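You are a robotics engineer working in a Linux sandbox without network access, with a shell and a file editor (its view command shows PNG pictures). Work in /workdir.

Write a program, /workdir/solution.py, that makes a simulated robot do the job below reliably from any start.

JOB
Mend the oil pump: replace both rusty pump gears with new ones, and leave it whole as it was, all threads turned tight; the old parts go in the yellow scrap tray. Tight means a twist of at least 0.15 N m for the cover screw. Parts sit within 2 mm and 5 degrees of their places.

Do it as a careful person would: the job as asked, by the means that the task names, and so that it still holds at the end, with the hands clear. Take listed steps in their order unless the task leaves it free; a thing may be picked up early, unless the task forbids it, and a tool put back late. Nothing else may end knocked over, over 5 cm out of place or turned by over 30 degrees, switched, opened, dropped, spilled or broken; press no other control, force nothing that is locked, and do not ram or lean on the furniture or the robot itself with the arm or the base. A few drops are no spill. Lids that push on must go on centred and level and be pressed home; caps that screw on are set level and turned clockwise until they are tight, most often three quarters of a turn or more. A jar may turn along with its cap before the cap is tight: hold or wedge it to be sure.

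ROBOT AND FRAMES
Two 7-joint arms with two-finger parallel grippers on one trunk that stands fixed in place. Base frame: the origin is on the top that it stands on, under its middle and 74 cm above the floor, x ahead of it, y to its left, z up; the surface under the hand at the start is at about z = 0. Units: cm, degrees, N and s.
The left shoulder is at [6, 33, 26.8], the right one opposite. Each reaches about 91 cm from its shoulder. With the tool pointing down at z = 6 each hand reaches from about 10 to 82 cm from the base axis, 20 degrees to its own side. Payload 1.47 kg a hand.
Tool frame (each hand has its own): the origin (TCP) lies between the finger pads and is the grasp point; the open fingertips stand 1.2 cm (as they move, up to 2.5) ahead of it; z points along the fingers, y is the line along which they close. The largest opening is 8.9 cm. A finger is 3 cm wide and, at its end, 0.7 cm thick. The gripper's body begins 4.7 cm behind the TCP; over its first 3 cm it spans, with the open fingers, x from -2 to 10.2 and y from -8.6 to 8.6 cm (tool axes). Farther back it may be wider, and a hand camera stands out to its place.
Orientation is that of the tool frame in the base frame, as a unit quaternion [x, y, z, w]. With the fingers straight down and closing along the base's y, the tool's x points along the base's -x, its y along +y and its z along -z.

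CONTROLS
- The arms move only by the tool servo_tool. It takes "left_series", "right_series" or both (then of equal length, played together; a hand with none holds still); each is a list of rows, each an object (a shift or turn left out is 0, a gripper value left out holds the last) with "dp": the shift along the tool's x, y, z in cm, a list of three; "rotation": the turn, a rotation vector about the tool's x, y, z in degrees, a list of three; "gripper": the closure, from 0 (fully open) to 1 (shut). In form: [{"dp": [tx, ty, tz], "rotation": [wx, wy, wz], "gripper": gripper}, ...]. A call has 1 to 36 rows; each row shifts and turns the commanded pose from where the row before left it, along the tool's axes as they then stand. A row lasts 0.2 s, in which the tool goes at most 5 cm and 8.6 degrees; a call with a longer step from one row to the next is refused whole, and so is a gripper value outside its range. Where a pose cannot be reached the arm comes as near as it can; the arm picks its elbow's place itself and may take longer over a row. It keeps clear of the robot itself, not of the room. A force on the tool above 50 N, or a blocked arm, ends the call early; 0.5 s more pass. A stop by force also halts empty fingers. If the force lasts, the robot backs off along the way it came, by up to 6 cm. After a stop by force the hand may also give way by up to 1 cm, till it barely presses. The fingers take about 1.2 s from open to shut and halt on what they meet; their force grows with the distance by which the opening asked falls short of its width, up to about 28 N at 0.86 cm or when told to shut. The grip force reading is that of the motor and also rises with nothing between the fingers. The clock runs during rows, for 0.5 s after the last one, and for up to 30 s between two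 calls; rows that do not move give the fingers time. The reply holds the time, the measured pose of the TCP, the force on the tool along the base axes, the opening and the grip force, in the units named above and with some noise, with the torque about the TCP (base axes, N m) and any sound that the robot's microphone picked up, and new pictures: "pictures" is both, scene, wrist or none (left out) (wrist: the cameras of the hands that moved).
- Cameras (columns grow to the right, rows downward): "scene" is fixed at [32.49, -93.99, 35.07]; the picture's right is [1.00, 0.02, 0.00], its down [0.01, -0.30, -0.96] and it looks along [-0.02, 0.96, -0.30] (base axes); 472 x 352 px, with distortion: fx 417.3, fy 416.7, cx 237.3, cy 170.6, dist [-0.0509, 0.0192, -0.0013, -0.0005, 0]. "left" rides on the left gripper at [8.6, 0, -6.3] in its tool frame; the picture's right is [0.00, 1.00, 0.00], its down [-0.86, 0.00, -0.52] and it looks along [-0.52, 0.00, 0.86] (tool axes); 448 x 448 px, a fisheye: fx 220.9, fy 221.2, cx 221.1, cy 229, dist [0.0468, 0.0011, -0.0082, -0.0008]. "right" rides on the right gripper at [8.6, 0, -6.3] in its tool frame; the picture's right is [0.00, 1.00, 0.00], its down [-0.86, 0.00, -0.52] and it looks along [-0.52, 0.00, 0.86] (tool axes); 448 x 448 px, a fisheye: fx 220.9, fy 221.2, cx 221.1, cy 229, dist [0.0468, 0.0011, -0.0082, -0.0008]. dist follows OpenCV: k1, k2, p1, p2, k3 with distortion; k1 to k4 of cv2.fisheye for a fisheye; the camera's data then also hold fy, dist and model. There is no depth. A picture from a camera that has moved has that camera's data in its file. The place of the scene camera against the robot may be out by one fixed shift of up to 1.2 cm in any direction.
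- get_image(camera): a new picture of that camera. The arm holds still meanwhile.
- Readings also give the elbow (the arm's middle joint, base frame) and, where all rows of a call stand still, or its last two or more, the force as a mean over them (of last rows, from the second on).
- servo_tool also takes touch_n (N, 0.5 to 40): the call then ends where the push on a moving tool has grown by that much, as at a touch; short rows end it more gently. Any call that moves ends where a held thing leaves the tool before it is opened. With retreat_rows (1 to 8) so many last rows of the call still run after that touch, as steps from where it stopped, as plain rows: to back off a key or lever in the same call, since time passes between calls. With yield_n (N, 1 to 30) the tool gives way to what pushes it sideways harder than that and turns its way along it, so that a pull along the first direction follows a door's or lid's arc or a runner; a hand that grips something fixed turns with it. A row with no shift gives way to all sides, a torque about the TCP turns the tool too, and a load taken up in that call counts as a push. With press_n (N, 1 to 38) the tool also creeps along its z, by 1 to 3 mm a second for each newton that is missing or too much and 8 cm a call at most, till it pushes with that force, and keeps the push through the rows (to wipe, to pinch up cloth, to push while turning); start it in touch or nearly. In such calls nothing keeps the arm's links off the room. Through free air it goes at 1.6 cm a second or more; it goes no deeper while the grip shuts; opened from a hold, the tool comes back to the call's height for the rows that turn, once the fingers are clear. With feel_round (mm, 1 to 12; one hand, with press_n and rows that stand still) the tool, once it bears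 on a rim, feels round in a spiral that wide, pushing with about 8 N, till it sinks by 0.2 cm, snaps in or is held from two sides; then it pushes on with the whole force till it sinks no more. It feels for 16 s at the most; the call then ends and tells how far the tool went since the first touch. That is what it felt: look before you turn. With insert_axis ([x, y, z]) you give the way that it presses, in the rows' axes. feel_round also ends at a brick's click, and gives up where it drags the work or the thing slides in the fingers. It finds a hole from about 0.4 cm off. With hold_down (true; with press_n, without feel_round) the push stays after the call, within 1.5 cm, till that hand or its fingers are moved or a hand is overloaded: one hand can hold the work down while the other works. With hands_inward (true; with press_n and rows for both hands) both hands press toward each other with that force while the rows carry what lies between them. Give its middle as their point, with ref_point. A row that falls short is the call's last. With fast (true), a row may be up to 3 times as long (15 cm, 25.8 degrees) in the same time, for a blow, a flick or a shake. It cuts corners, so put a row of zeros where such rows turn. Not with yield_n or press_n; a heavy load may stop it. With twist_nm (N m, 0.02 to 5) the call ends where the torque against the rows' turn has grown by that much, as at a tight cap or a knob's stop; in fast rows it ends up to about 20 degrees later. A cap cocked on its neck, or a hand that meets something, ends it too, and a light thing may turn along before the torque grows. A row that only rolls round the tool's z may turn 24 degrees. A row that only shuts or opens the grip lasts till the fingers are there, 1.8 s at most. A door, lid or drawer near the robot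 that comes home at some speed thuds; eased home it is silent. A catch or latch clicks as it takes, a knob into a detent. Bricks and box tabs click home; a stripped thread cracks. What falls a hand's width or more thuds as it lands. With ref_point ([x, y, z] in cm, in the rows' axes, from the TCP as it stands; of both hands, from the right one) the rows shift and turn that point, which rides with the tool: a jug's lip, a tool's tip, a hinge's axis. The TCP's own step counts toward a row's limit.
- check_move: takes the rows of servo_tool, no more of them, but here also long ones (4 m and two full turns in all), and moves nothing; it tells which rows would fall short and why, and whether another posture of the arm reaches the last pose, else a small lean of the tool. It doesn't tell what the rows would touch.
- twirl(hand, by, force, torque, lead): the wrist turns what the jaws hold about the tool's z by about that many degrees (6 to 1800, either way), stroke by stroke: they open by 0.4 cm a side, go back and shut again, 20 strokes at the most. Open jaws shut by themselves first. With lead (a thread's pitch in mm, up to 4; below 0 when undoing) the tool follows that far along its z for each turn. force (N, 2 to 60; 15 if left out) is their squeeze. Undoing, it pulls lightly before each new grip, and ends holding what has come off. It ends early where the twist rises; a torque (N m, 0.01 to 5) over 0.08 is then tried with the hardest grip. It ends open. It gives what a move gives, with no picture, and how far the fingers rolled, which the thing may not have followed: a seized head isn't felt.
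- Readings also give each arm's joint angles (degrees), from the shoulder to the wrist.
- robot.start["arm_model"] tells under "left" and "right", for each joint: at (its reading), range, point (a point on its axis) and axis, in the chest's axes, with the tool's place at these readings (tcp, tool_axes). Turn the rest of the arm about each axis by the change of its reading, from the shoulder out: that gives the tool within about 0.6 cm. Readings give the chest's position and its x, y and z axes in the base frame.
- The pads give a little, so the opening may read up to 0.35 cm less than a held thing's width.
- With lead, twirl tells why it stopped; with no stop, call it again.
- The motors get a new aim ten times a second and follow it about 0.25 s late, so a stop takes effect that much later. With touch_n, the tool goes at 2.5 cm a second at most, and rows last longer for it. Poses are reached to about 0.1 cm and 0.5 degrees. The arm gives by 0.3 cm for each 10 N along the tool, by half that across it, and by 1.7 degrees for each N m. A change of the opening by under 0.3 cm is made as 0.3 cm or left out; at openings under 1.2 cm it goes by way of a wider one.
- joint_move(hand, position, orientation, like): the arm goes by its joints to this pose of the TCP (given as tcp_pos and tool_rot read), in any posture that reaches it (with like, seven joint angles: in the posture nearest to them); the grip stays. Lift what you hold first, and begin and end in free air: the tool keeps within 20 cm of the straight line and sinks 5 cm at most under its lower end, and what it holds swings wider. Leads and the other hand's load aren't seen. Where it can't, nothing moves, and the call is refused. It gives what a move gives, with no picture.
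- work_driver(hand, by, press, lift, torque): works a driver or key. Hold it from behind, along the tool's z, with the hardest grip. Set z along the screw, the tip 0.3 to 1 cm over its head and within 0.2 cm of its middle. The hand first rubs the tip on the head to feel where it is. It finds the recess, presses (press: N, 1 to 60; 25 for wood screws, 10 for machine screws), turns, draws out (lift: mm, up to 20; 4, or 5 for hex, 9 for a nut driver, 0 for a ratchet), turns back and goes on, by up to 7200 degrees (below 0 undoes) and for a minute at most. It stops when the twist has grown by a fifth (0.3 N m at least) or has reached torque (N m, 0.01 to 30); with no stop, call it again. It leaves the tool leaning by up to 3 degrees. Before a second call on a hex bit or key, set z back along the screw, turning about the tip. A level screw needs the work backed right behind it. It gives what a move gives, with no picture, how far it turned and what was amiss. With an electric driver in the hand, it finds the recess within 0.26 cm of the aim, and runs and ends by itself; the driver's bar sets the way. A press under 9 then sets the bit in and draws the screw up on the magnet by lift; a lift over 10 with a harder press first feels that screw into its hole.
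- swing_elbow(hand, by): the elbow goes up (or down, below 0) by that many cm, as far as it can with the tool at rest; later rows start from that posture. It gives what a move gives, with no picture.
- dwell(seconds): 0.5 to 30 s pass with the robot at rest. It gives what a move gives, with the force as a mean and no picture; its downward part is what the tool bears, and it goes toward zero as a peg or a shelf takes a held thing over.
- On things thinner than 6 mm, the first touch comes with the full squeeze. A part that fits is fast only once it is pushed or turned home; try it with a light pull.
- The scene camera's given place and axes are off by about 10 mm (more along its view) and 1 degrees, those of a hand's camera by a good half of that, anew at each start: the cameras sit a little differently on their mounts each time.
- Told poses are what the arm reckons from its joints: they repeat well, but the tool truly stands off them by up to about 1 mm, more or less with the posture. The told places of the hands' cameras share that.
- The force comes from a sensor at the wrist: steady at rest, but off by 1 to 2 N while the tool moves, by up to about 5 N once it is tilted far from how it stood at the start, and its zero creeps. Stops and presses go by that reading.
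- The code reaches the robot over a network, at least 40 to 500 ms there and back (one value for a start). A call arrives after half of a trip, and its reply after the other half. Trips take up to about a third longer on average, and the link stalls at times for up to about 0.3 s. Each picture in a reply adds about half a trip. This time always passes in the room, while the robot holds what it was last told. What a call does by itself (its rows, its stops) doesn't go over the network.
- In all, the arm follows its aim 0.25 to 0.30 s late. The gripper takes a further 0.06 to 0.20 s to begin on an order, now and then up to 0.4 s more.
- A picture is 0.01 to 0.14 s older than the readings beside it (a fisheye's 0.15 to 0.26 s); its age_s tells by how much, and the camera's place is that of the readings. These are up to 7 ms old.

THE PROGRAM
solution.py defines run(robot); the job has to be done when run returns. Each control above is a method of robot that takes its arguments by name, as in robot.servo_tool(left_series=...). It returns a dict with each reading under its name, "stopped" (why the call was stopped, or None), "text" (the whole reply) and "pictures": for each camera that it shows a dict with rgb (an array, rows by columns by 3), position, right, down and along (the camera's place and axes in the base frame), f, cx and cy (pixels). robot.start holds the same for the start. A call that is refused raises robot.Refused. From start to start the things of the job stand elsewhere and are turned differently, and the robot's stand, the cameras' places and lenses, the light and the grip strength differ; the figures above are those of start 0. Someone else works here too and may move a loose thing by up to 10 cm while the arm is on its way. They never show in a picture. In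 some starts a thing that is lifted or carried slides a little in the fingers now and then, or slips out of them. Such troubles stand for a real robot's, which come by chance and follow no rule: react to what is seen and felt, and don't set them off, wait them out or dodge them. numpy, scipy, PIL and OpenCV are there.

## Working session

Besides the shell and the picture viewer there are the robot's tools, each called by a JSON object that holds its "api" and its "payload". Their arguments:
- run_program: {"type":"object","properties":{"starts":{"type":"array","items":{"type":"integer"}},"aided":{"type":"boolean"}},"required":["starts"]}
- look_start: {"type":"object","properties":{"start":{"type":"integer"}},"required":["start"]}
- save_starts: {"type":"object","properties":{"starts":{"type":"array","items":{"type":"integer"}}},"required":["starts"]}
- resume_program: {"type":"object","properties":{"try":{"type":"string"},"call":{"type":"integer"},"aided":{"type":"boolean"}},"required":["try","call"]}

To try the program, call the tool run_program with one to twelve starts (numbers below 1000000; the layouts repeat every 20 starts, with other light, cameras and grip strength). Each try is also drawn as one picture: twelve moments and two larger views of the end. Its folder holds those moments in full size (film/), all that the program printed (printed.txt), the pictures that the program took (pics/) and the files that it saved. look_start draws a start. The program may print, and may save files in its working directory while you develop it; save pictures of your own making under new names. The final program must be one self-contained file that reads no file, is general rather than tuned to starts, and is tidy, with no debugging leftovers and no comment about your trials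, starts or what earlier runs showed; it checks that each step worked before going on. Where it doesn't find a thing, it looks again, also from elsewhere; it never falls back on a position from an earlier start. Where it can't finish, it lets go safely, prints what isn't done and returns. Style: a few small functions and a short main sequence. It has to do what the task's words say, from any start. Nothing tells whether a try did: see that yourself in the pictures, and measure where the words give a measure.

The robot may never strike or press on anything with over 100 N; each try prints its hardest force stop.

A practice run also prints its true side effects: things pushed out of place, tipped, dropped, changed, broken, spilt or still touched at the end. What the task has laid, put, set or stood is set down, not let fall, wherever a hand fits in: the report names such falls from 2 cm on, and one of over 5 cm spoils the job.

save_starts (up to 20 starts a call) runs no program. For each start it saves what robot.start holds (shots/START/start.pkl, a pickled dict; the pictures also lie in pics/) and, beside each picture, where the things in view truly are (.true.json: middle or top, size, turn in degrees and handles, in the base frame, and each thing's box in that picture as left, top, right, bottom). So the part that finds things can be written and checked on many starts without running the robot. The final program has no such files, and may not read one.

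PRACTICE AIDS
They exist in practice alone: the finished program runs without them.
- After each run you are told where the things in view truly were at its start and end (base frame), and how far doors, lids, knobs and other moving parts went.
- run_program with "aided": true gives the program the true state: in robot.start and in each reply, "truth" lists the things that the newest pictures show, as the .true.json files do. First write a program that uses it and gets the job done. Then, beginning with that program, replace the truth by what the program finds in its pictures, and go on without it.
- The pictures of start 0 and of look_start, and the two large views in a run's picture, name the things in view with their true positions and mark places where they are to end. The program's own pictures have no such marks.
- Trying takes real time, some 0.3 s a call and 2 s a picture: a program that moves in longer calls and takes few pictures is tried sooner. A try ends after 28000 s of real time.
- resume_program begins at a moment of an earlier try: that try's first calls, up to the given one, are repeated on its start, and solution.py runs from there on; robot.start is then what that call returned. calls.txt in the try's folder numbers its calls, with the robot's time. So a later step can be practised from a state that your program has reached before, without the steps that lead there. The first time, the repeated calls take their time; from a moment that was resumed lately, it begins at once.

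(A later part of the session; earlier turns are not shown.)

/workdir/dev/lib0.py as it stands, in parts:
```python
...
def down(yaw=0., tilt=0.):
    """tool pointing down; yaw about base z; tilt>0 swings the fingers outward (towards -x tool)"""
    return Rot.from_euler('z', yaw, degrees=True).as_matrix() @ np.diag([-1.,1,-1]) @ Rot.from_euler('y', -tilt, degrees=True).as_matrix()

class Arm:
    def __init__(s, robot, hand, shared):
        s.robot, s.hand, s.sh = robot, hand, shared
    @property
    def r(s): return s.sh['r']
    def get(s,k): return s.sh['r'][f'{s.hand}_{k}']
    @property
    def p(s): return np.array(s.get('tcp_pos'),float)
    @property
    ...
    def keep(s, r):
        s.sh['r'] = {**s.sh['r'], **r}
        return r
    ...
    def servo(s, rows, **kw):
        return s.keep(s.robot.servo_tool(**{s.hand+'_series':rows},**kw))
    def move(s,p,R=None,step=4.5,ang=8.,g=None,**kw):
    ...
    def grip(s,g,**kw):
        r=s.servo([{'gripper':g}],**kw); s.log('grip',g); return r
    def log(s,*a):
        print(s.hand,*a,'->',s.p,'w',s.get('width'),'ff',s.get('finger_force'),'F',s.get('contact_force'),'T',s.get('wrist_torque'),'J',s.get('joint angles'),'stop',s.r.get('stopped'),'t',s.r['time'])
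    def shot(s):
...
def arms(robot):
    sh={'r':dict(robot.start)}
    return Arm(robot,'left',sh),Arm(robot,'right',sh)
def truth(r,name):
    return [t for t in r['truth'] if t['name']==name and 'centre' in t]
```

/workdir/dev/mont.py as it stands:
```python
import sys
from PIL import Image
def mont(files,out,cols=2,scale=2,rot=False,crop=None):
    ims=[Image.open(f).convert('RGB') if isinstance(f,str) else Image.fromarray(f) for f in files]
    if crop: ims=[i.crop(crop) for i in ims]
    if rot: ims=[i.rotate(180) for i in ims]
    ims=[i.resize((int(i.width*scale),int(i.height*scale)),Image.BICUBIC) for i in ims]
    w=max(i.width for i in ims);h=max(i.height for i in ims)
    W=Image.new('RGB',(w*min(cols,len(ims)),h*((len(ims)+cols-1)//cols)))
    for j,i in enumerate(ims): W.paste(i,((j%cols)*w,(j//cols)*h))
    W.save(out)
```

View /workdir/v/a.png

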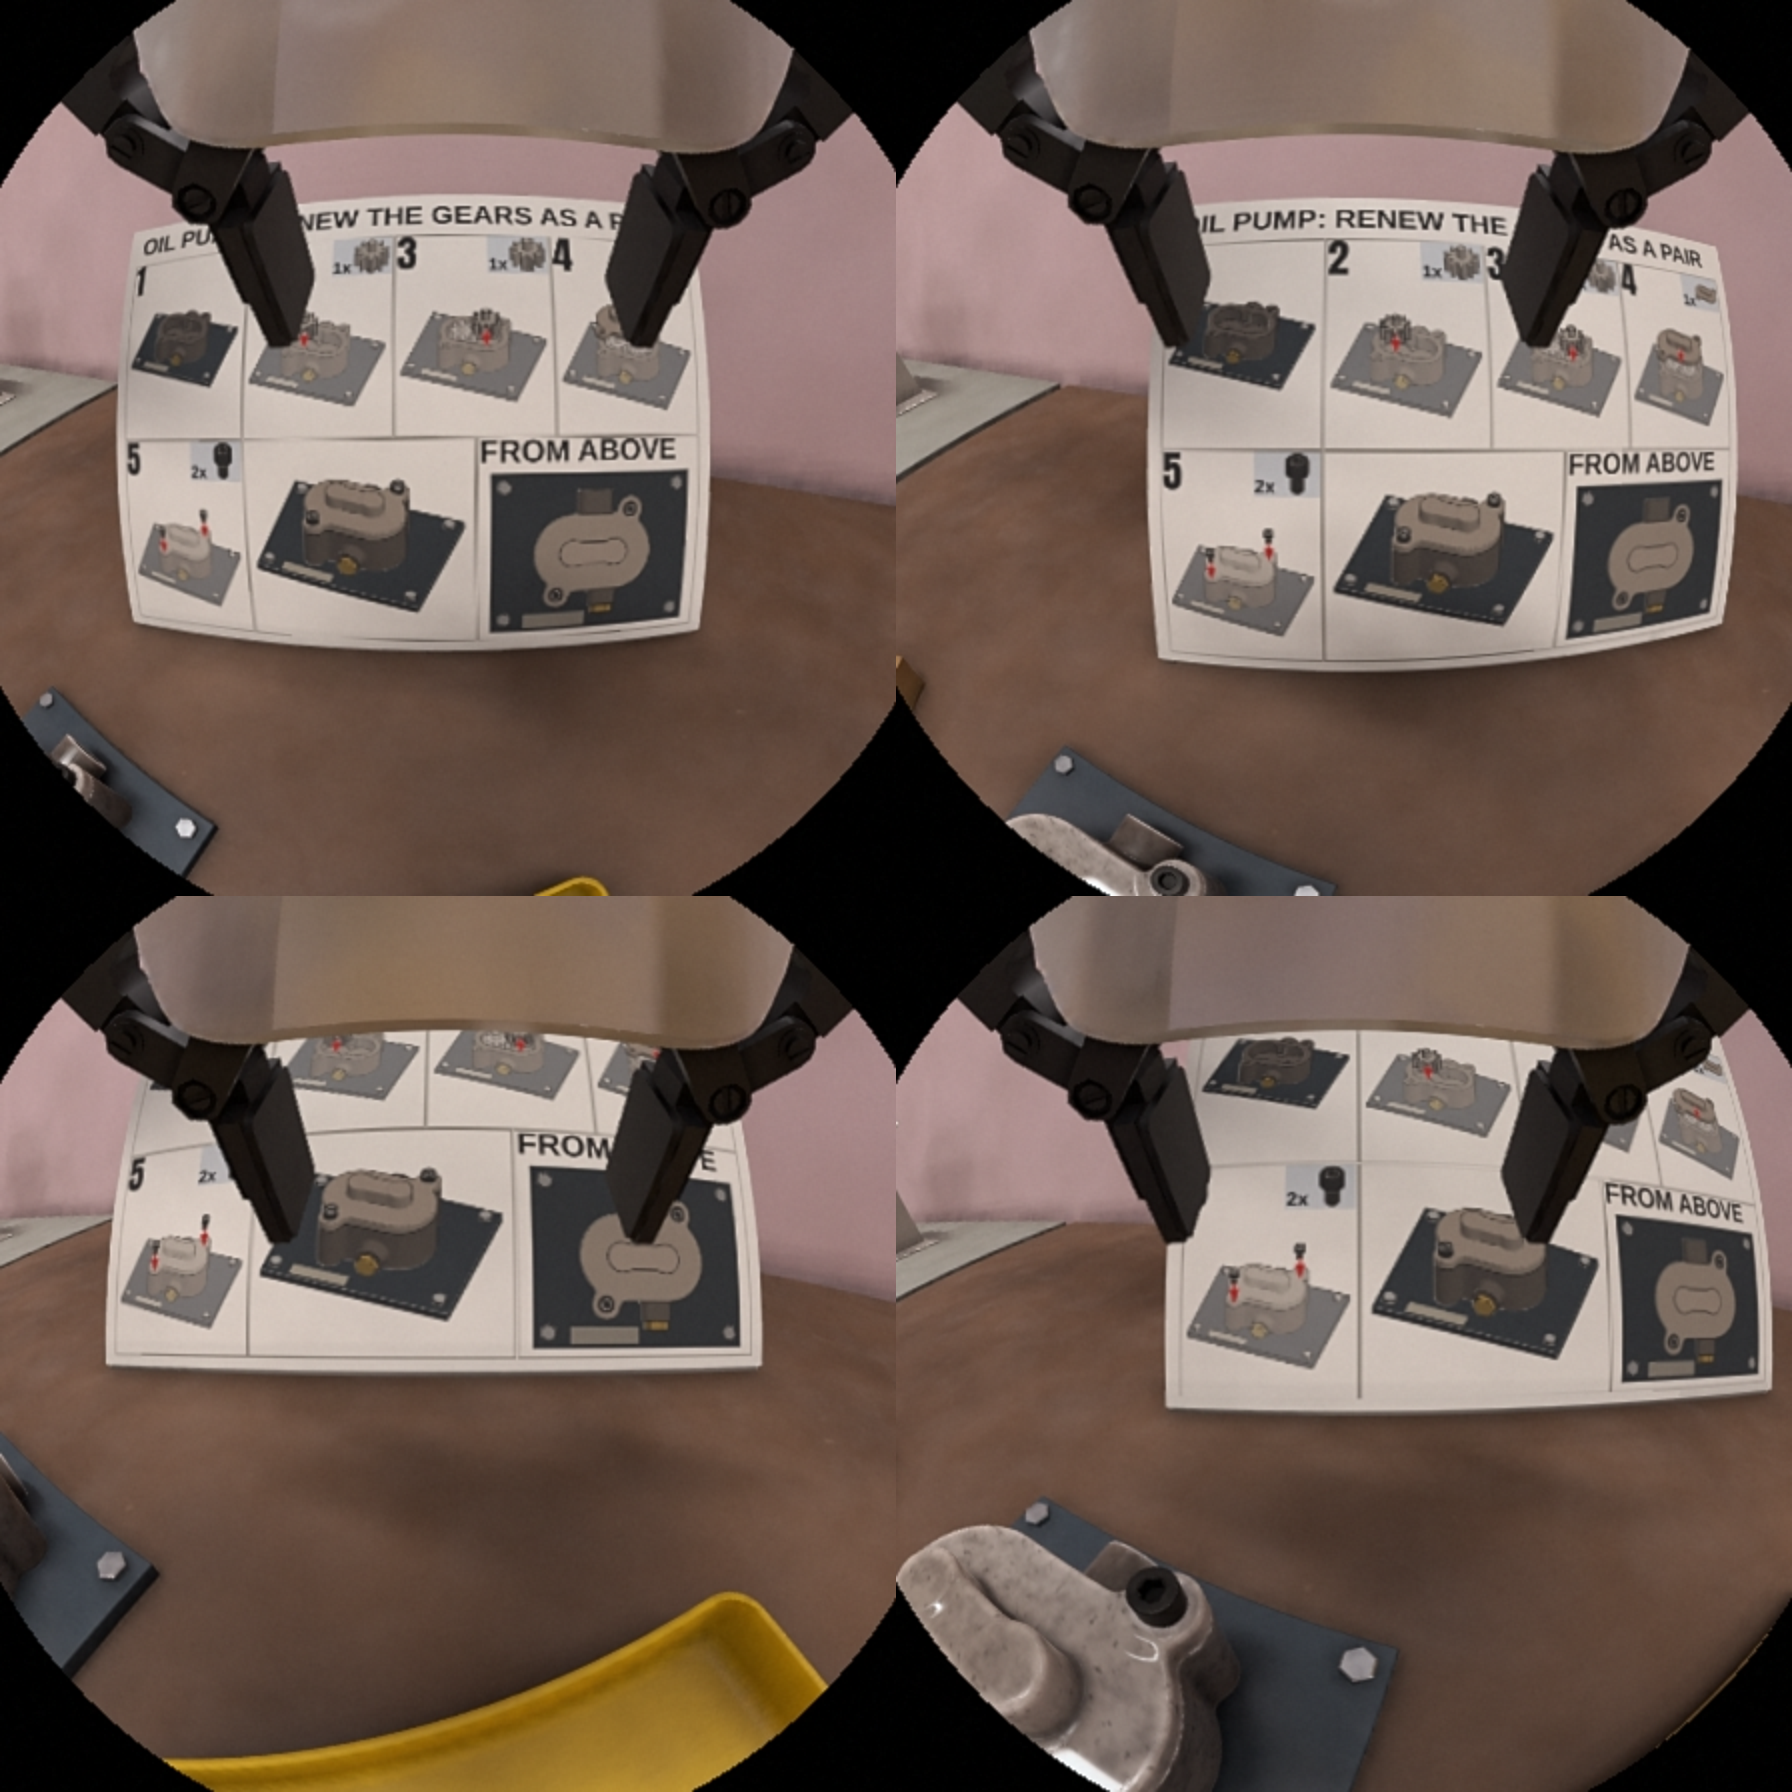

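View /workdir/v/b.png

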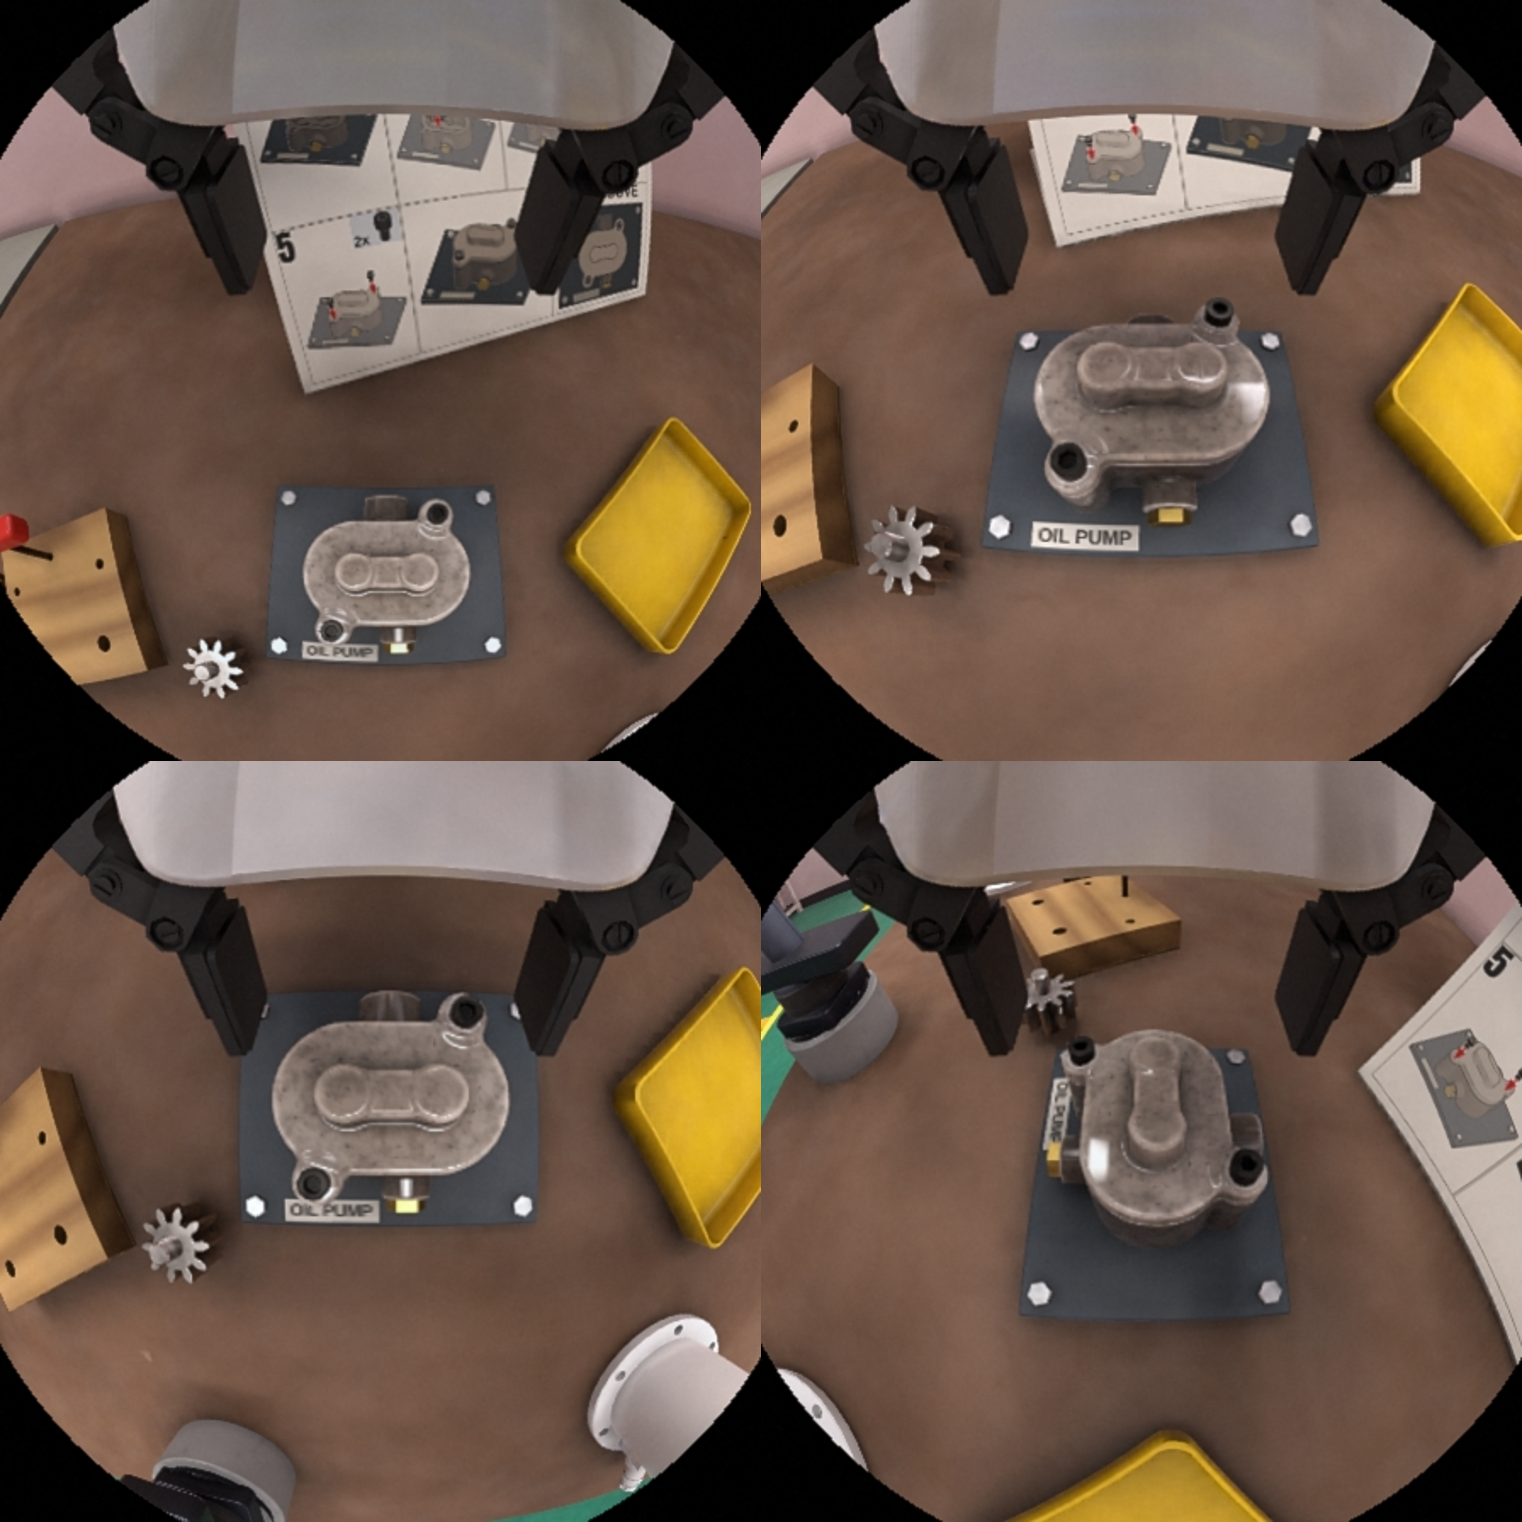

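View /workdir/v/c.png

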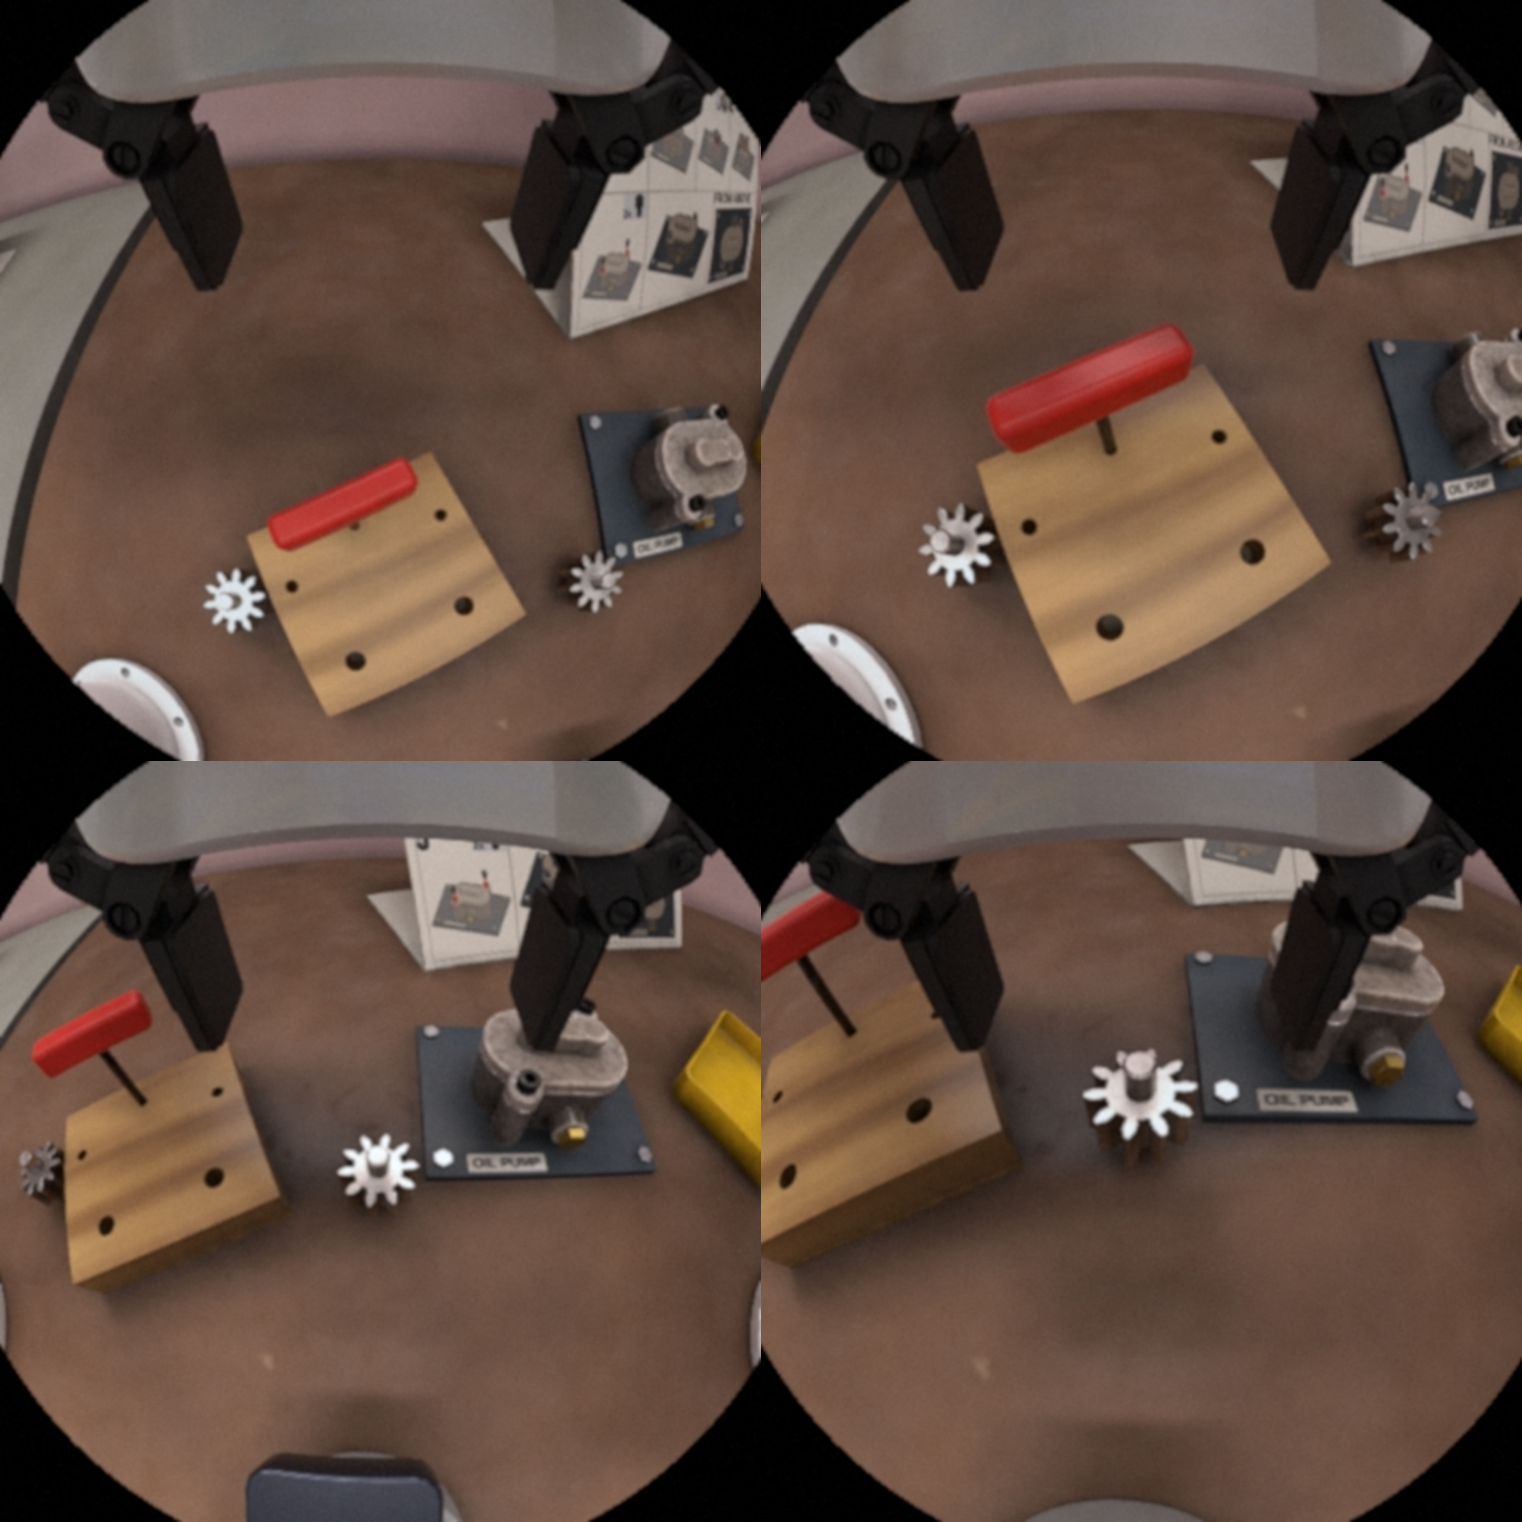

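```bash
cd /workdir; python3 - <<'EOF'
s=open('dev/lib0.py').read()
s=s.replace("""        print(s.hand,*a,'->',s.p,'w',s.get('width'),'ff',s.get('finger_force'),'F',s.get('contact_force'),'T',s.get('wrist_torque'),'J',s.get('joint angles'),'stop',s.r.get('stopped'),'t',s.r['time'])""",
"""        if VERB[0]: print(s.hand[0],*a,'->',s.p,'w',s.get('width'),'ff',s.get('finger_force'),'F',s.get('contact_force'),'T',s.get('wrist_torque'),'J7',s.get('joint angles')[6],s.r.get('stopped') or '','t',s.r['time'])""")
s=s.replace("class Arm:","VERB=[1]\nclass Arm:")
s+='''
def extra(r):
    return [l for l in r['text'].split('\\n') if not l.startswith(('left_','right_','chest','time','left joints','right joints'))]
def gw(w): return float(np.clip(1-w/8.87,0,1))
def tr(r,*names):
    for n in names:
        for t in truth(r,n): print('   TRUE',n,t['centre'],t['yaw'],t['tilt'],t['foot_top_z'])
'''
open('dev/lib0.py','w').write(s)
EOF
cat > dev/e2.py <<'EOF'
def run(robot):
    L,R=arms(robot)
    R.move([40,-40,30],down(0))
    L.move([38,3,10],down(0))
    VERB[0]=0
    for g in [0,.2,.4,.5,.6,.7,.8,.9,1]:
        L.move([38,3,3.2],down(0),g=g)
        L.grip(g)
        r=L.move([38,3,0.5],down(0),step=0.1,touch_n=2)
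        print(g,L.get('width'),L.p,L.get('contact_force'),extra(r))
        L.move([38,3,3.2],down(0))
    VERB[0]=1
    L.move([38,3,14],down(90),g=gw(3))
    L.move([30.7,-15.1,12],down(90),pictures='wrist')
    L.move([30.7,-15.1,8.3],down(90),pictures='wrist',touch_n=3)
    r=L.keep(robot.twirl(hand='left',by=-360,force=30,torque=1,lead=-1.25)); L.log('twirl'); print(extra(r))
    r=robot.get_image(camera='left'); tr(r,'cover screw')
EOF
cat dev/lib0.py dev/e2.py > solution.py
```

```text
(no output)
```

{"api": "run_program", "payload": {"starts": [0], "aided": true}}

```text
start 0: the program ran to its end; ended at 120 s after 43 calls; force stops 0; side effects: none; picture: runs/003_start0/film.png
truly, at the start (base frame, cm): new pump gear middle [19.2, 23.3, 2.6], turned 179.0 degrees; new pump gear middle [19.8, -0.7, 2.6], turned 132.0 degrees; pump cover middle [27.2, -12.0, 6.1], turned -90.0 degrees; cover screw middle [23.7, -8.9, 5.4], turned -90.0 degrees; cover screw middle [30.7, -15.1, 5.4], turned -90.0 degrees; yellow scrap tray top [28.1, -35.9, 0.4], turned -52.0 degrees; leaflet middle [58.1, -21.6, 13.3], turned -71.0 degrees; red hex key middle [24.7, 15.6, 5.7], turned -63.0 degrees; yellow scrap tray middle [28.1, -35.9, 1.5], turned -52.0 degrees; gear board middle [21.0, 13.7, 1.6], turned -63.0 degrees
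truly, at the end (base frame, cm): new pump gear middle [19.2, 23.3, 2.6], turned 179.0 degrees; new pump gear middle [19.8, -0.7, 2.6], turned 132.0 degrees; pump cover middle [27.2, -12.0, 6.1], turned -90.0 degrees; cover screw middle [23.7, -8.9, 5.4], turned -90.0 degrees; cover screw middle [30.7, -15.1, 5.5], turned 88.0 degrees; yellow scrap tray top [28.1, -35.9, 0.4], turned -52.0 degrees; yellow scrap tray middle [28.1, -35.9, 1.5], turned -52.0 degrees; leaflet middle [58.1, -21.6, 13.3], turned -71.0 degrees; gear board middle [21.0, 13.7, 1.6], turned -63.0 degrees
r along as the tool got"]
0.2 7.09 [38.06  3.04  1.79] [-0.1, -0.1, 0.4] ["stopped in row 16 (left hand): the force on the tool changed by as much as was asked; the commanded pose now lies on the row's line, as far along as the tool got"]
0.4 5.28 [37.97  2.97  2.18] [-0.1, 0.1, 0.3] ["stopped in row 12 (left hand): the force on the tool changed by as much as was asked; the commanded pose now lies on the row's line, as far along as the tool got"]
0.5 4.48 [38.05  2.98  2.27] [0.1, 0.1, 0.3] ["stopped in row 11 (left hand): the force on the tool changed by as much as was asked; the commanded pose now lies on the row's line, as far along as the tool got"]
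0.6 3.59 [38.02  2.97  2.39] [0.1, 0.1, 0.4] ["stopped in row 10 (left hand): the force on the tool changed by as much as was asked; the commanded pose now lies on the row's line, as far along as the tool got"]
0.7 2.68 [38.05  2.97  2.44] [0.0, 0.2, 0.4] ["stopped in row 10 (left hand): the force on the tool changed by as much as was asked; the commanded pose now lies on the row's line, as far along as the tool got"]
0.8 1.81 [37.98  3.    2.47] [0.1, -0.1, 0.4] ["stopped in row 10 (left hand): the force on the tool changed by as much as was asked; the commanded pose now lies on the row's line, as far along as the tool got"]
0.9 0.8 [38.04  3.02  2.45] [0.0, 0.0, 0.4] ["stopped in row 10 (left hand): the force on the tool changed by as much as was asked; the commanded pose now lies on the row's line, as far along as the tool got"]
1 0.0 [38.01  2.95  2.37] [-0.2, 0.2, 0.5] ["stopped in row 10 (left hand): the force on the tool changed by as much as was asked; the commanded pose now lies on the row's line, as far along as the tool got"]
l move [38  3 14] -> [37.91  3.01 13.98] w 3.0 ff 0.0 F [-0.1, 0.0, 0.0] T [-0.01, -0.01, -0.01] J7 -46.1  t 72.9
l move [ 30.7 -15.1  12. ] -> [ 30.73 -15.11  11.96] w 3.0 ff 0.1 F [-0.1, -0.3, 0.0] T [0.02, -0.03, -0.01] J7 -21.3  t 75.0
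l move [ 30.7 -15.1   8.3] -> [ 30.78 -15.07   8.87] w 3.0 ff 0.1 F [0.5, -0.7, 0.1] T [-0.03, -0.01, 0.01] J7 -21.7 stopped in row 1 (left hand): the force on the tool changed by as much as was asked; the commanded pose now lies on the row's line, as far along as the tool got t 77.9
l twirl -> [ 30.69 -15.03   8.61] w 1.27 ff 0.1 F [-0.2, 0.1, 0.0] T [-0.03, -0.03, 0.0] J7 8.9  t 119.6
['fingers rolled: -360.0', 'strokes: 3']
   TRUE cover screw [23.7, -8.9, 5.4] -90.0 0 [4.3, 6.5]
   TRUE cover screw [30.7, -15.1, 5.5] 88.0 0 [4.4, 6.6]
```

```bash
cd /workdir; cat > dev/cam.py <<'EOF'
import numpy as np, cv2, json
from PIL import Image
from scipy.spatial.transform import Rotation as Rot
from scipy.optimize import least_squares
def load(path):
    d=json.load(open(path[:-4]+'.json')); d['rgb']=np.array(Image.open(path).convert('RGB')); return d
class View:
    def __init__(s,pic,fix=np.zeros(6)):
        s.pic=pic; s.rgb=pic['rgb']
        A=np.array([pic['right'],pic['down'],pic['along']],float).T
        u,_,vt=np.linalg.svd(A); s.A0=u@vt; s.c0=np.array(pic['position'],float); s.set(fix)
    def set(s,fix):
        s.c=s.c0+s.A0@fix[:3]; s.A=s.A0@Rot.from_rotvec(fix[3:],degrees=True).as_matrix(); return s
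    def project(s,P):
        q=(np.asarray(P,float)-s.c)@s.A
        r=np.hypot(q[...,0],q[...,1])+1e-12; th=np.arctan2(r,q[...,2]); k=s.pic['dist']; t2=th*th
        d=th*(1+t2*(k[0]+t2*(k[1]+t2*(k[2]+t2*k[3]))))/r
        return np.stack([s.pic['f']*d*q[...,0]+s.pic['cx'],s.pic['fy']*d*q[...,1]+s.pic['cy']],-1)
    def ray(s,uv):
        uv=np.asarray(uv,float); x=(uv[...,0]-s.pic['cx'])/s.pic['f']; y=(uv[...,1]-s.pic['cy'])/s.pic['fy']
        rd=np.hypot(x,y)+1e-12; th=rd.copy(); k=s.pic['dist']
        for _ in range(8):
            t2=th*th; th=rd/(1+t2*(k[0]+t2*(k[1]+t2*(k[2]+t2*k[3]))))
        return np.stack([np.sin(th)*x/rd,np.sin(th)*y/rd,np.cos(th)],-1)@s.A.T
    def hit(s,uv,z):
        d=s.ray(uv); return s.c+d*((z-s.c[2])/d[...,2])[...,None]
    def top(s,c,z,half,res):
        n=int(round(half/res)); g=np.arange(-n,n+1)*res
        P=np.stack(np.broadcast_arrays(c[0]-g[:,None],c[1]-g[None,:],z),-1)
        uv=s.project(P).astype(np.float32)
        return cv2.remap(s.rgb,uv[...,0],uv[...,1],cv2.INTER_CUBIC)
EOF
cat > /tmp/t.py <<'EOF'
import sys; sys.path.insert(0,'/workdir/dev')
from cam import *
V=[View(load(f'/workdir/runs/002_start0/pics/{n}_right.png')) for n in ['009','010','011','014']]
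# rough pixel picks from the rotated montage
def un(x,y,j): return np.array([447.5-(x-(j%2)*761)/1.7+0.2,447.5-(y-(j//2)*761)/1.7+.2])
picks={0:[(288,497),(483,497),(279,645),(493,645),(437,513),(331,630)],1:[(1029,341),(1270,341),(999,526),(1300,525),(1217,310),(1067,459)],2:[None,None,(255,1206),(523,1206),(465,1012),(313,1184)],3:[(1236,1056),(1270,1292),None,(1039,1293),(1246,1164),(1081,1048)]}
obs=[]
for j,l in picks.items():
    g=V[j].rgb.astype(float).mean(2)
    for i,p in enumerate(l):
        if p is None: continue
        uv=un(*p,j)
        if i<4:
            x,y=np.round(uv).astype(int); w=g[y-9:y+10,x-9:x+10]; bg=np.percentile(w,30); m=np.clip((w-bg)/(w[7:12,7:12].mean()-bg),0,1); m=np.clip((m-.3)/.4,0,1)
            n,lab=cv2.connectedComponents((m>0).astype(np.uint8)); m*=lab==lab[9,9]
            yy,xx=np.mgrid[-9:10,-9:10]; uv=np.array([x+(m*xx).sum()/m.sum(),y+(m*yy).sum()/m.sum()])
        obs.append((j,i,uv))
P0=np.array([[32,-6,1],[32,-18,1],[22,-6,1],[22,-18,1],[30.7,-15.1,6.5],[23.7,-8.9,6.5]],float)
def res(x):
    P=x[6:].reshape(-1,3)
    for v in V: v.set(x[:6])
    return np.concatenate([(V[j].project(P[i])-uv)*(1 if i<4 else .3) for j,i,uv in obs]+[x[:3]*.1,x[3:6]*.1])
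o=least_squares(res,np.r_[np.zeros(6),P0.ravel()])
print(o.x[:6].round(3)); print(o.x[6:].reshape(-1,3).round(3)); print(o.fun.round(2))
from mont import mont
mont([V[2].top([27.2,-12],z,7.5,.025) for z in (5.7,7.3)],'/workdir/v/a.png',2,1)
EOF
python3 /tmp/t.py
```

```text
[ 0.018 -0.166 -1.267 -0.381  0.689 -0.175]
[[ 32.628  -4.441   1.266]
 [ 32.723 -19.227   1.247]
 [ 21.606  -4.501   1.147]
 [ 21.756 -19.327   1.27 ]
 [ 30.686 -14.937   6.443]
 [ 23.71   -8.874   6.461]]
[ 0.19  0.14  0.15 -0.07  0.15  0.23  0.04 -0.16 -0.05 -0.26 -0.09 -0.27
 -0.35 -0.26 -0.01  0.12 -0.15  0.02 -0.43  0.03 -0.25  0.06 -0.1   0.16
  0.03 -0.22  0.48  0.23  0.3   0.06  0.26 -0.16 -0.07  0.27  0.04 -0.09
  0.06 -0.03 -0.09 -0.04 -0.2  -0.17  0.   -0.02 -0.13 -0.04  0.07 -0.02]
```

View /workdir/v/a.png

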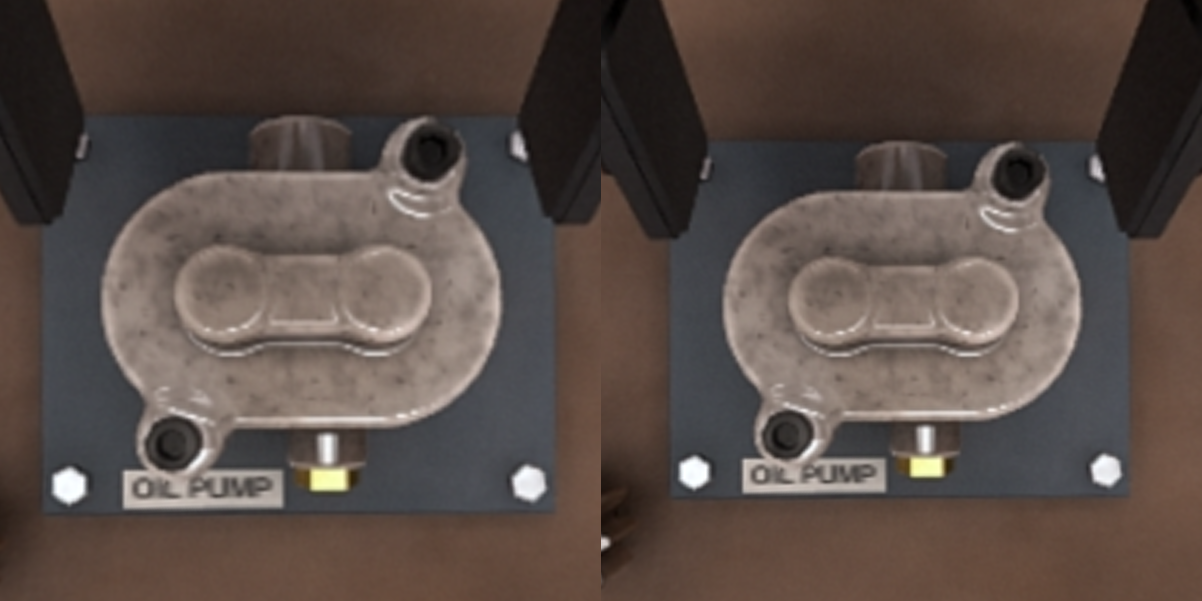

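```bash
cd /workdir; cat > dev/e3.py <<'EOF'
def roll(A,deg,step=20,**kw):
    n=int(np.ceil(abs(deg)/step))
    r=A.servo([{'rotation':[0,0,deg/n]}]*n,**kw); A.log('roll',deg); return r
def run(robot):
    L,R=arms(robot)
    R.move([40,-40,30],down(0))
    L.move([30.7,-15.1,12],down(20),g=gw(2.1))
    L.move([30.7,-15.1,9.4],down(20))
    L.move([30.7,-15.1,8.35],down(20),step=.2,touch_n=3,pictures='wrist')
    L.grip(1)
    for t in [.05,.1,.15,.2,.25,.3]:
        r=roll(L,-10,step=2,twist_nm=t)
    r=roll(L,-200,pictures='wrist'); tr(r,'cover screw')
    for i in range(6):
        L.grip(gw(2.1))
        roll(L,260)
        L.move([30.7,-15.1,8.45+0.09*i],down(20))
        L.grip(1)
        r=L.servo([{'rotation':[0,0,-20],'dp':[0,0,-0.125*20/360]}]*13,pictures='wrist');L.log('turn'); tr(r,'cover screw'); print(extra(r))
EOF
cat dev/lib0.py dev/e3.py > solution.py
```

```text
(no output)
```

{"api": "run_program", "payload": {"starts": [0], "aided": true}}

```text
start 0: the program ran to its end; ended at 100 s after 42 calls; force stops 0; side effects: op screw1 is still touched; picture: runs/004_start0/film.png
truly, at the start (base frame, cm): new pump gear middle [19.2, 23.3, 2.6], turned 179.0 degrees; new pump gear middle [19.8, -0.7, 2.6], turned 132.0 degrees; pump cover middle [27.2, -12.0, 6.1], turned -90.0 degrees; cover screw middle [23.7, -8.9, 5.4], turned -90.0 degrees; cover screw middle [30.7, -15.1, 5.4], turned -90.0 degrees; yellow scrap tray top [28.1, -35.9, 0.4], turned -52.0 degrees; leaflet middle [58.1, -21.6, 13.3], turned -71.0 degrees; red hex key middle [24.7, 15.6, 5.7], turned -63.0 degrees; yellow scrap tray middle [28.1, -35.9, 1.5], turned -52.0 degrees; gear board middle [21.0, 13.7, 1.6], turned -63.0 degrees
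truly, at the end (base frame, cm): new pump gear middle [19.2, 23.3, 2.6], turned 179.0 degrees; new pump gear middle [19.8, -0.7, 2.6], turned 132.0 degrees; pump cover middle [27.2, -12.0, 6.1], turned -90.0 degrees; cover screw middle [23.7, -8.9, 5.4], turned -90.0 degrees; cover screw middle [30.7, -15.1, 6.1], turned -150.0 degrees; yellow scrap tray top [28.1, -35.9, 0.4], turned -52.0 degrees; yellow scrap tray middle [28.1, -35.9, 1.5], turned -52.0 degrees; leaflet middle [58.1, -21.6, 13.3], turned -71.0 degrees; gear board middle [21.0, 13.7, 1.6], turned -63.0 degrees
 -> [ 30.73 -15.09   8.68] w 2.07 ff 0.1 F [-0.2, 0.1, 0.0] T [-0.02, -0.03, 0.0] J7 -89.2  t 57.4
l grip 1 -> [ 30.72 -15.06   8.66] w 1.27 ff 28.2 F [-0.7, 2.7, 1.2] T [0.02, -0.01, -0.01] J7 -89.1  t 59.1
l turn -> [ 30.71 -14.94   8.78] w 1.16 ff 27.3 F [0.2, 4.6, 2.0] T [0.08, -0.03, -0.01] J7 153.7  t 62.7
   TRUE cover screw [23.7, -8.9, 5.4] -90.0 0 [4.3, 6.5]
   TRUE cover screw [30.7, -15.1, 5.8] -169.0 0 [4.7, 6.9]
[]
l grip 0.7632468996617813 -> [ 30.71 -14.94   8.77] w 2.07 ff 0.1 F [-0.2, 0.3, 0.0] T [-0.05, -0.03, 0.0] J7 154.0  t 65.0
l roll 260 -> [ 30.61 -15.17   8.79] w 2.07 ff 0.0 F [0.0, 0.0, -0.2] T [-0.02, 0.02, 0.0] J7 -89.7  t 68.5
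l move [ 30.7  -15.1    8.72] -> [ 30.79 -15.08   8.71] w 2.07 ff 0.0 F [-0.2, 0.1, 0.0] T [-0.03, -0.03, 0.0] J7 -89.4  t 69.7
l grip 1 -> [ 30.79 -15.06   8.71] w 1.27 ff 27.9 F [-0.4, 0.8, 0.1] T [0.0, -0.01, -0.01] J7 -89.4  t 71.6
l turn -> [ 30.73 -15.01   8.84] w 1.12 ff 27.5 F [-1.2, 2.7, 0.7] T [-0.03, 0.0, -0.02] J7 154.1  t 75.2
   TRUE cover screw [23.7, -8.9, 5.4] -90.0 0 [4.3, 6.5]
   TRUE cover screw [30.7, -15.1, 5.9] 70.0 0 [4.8, 7.0]
[]
l grip 0.7632468996617813 -> [ 30.75 -15.11   8.82] w 2.07 ff 0.0 F [0.0, 0.0, 0.0] T [-0.02, 0.0, 0.0] J7 154.1  t 76.9
l roll 260 -> [ 30.8  -15.1    8.91] w 2.07 ff 0.1 F [-0.4, 0.2, 0.0] T [-0.04, -0.06, -0.02] J7 -90.1  t 80.4
l move [ 30.7  -15.1    8.81] -> [ 30.69 -15.07   8.79] w 2.07 ff 0.1 F [0.0, 0.2, -0.1] T [-0.04, -0.01, 0.0] J7 -89.2  t 81.7
l grip 1 -> [ 30.68 -15.06   8.79] w 1.27 ff 28.5 F [-0.7, 0.9, 0.0] T [-0.03, 0.0, 0.0] J7 -89.0  t 83.4
l turn -> [ 30.68 -15.03   8.91] w 1.16 ff 28.0 F [0.4, 0.8, 0.9] T [-0.02, 0.0, -0.01] J7 154.4  t 87.0
   TRUE cover screw [23.7, -8.9, 5.4] -90.0 0 [4.3, 6.5]
   TRUE cover screw [30.7, -15.1, 5.9] -50.0 0 [4.8, 7.0]
[]
l grip 0.7632468996617813 -> [ 30.69 -15.04   8.9 ] w 2.07 ff 0.1 F [0.0, 0.3, 0.1] T [-0.05, 0.0, -0.01] J7 154.2  t 88.8
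l roll 260 -> [ 30.68 -15.08   8.87] w 2.07 ff 0.1 F [0.0, 0.2, 0.2] T [-0.03, 0.0, 0.0] J7 -89.4  t 92.6
l move [ 30.7 -15.1   8.9] -> [ 30.68 -15.06   8.95] w 2.07 ff 0.1 F [-0.1, 0.1, 0.1] T [-0.03, -0.02, 0.0] J7 -89.8  t 93.8
l grip 1 -> [ 30.69 -15.07   8.94] w 1.27 ff 27.8 F [0.0, 0.0, 0.0] T [-0.02, -0.01, 0.0] J7 -89.8  t 95.6
l turn -> [ 30.73 -15.06   9.02] w 1.27 ff 27.9 F [0.4, 1.5, -0.2] T [0.02, -0.05, -0.01] J7 153.5  t 99.2
   TRUE cover screw [23.7, -8.9, 5.4] -90.0 0 [4.3, 6.5]
   TRUE cover screw [30.7, -15.1, 6.0] -150.0 0 [4.9, 7.2]
[]
```

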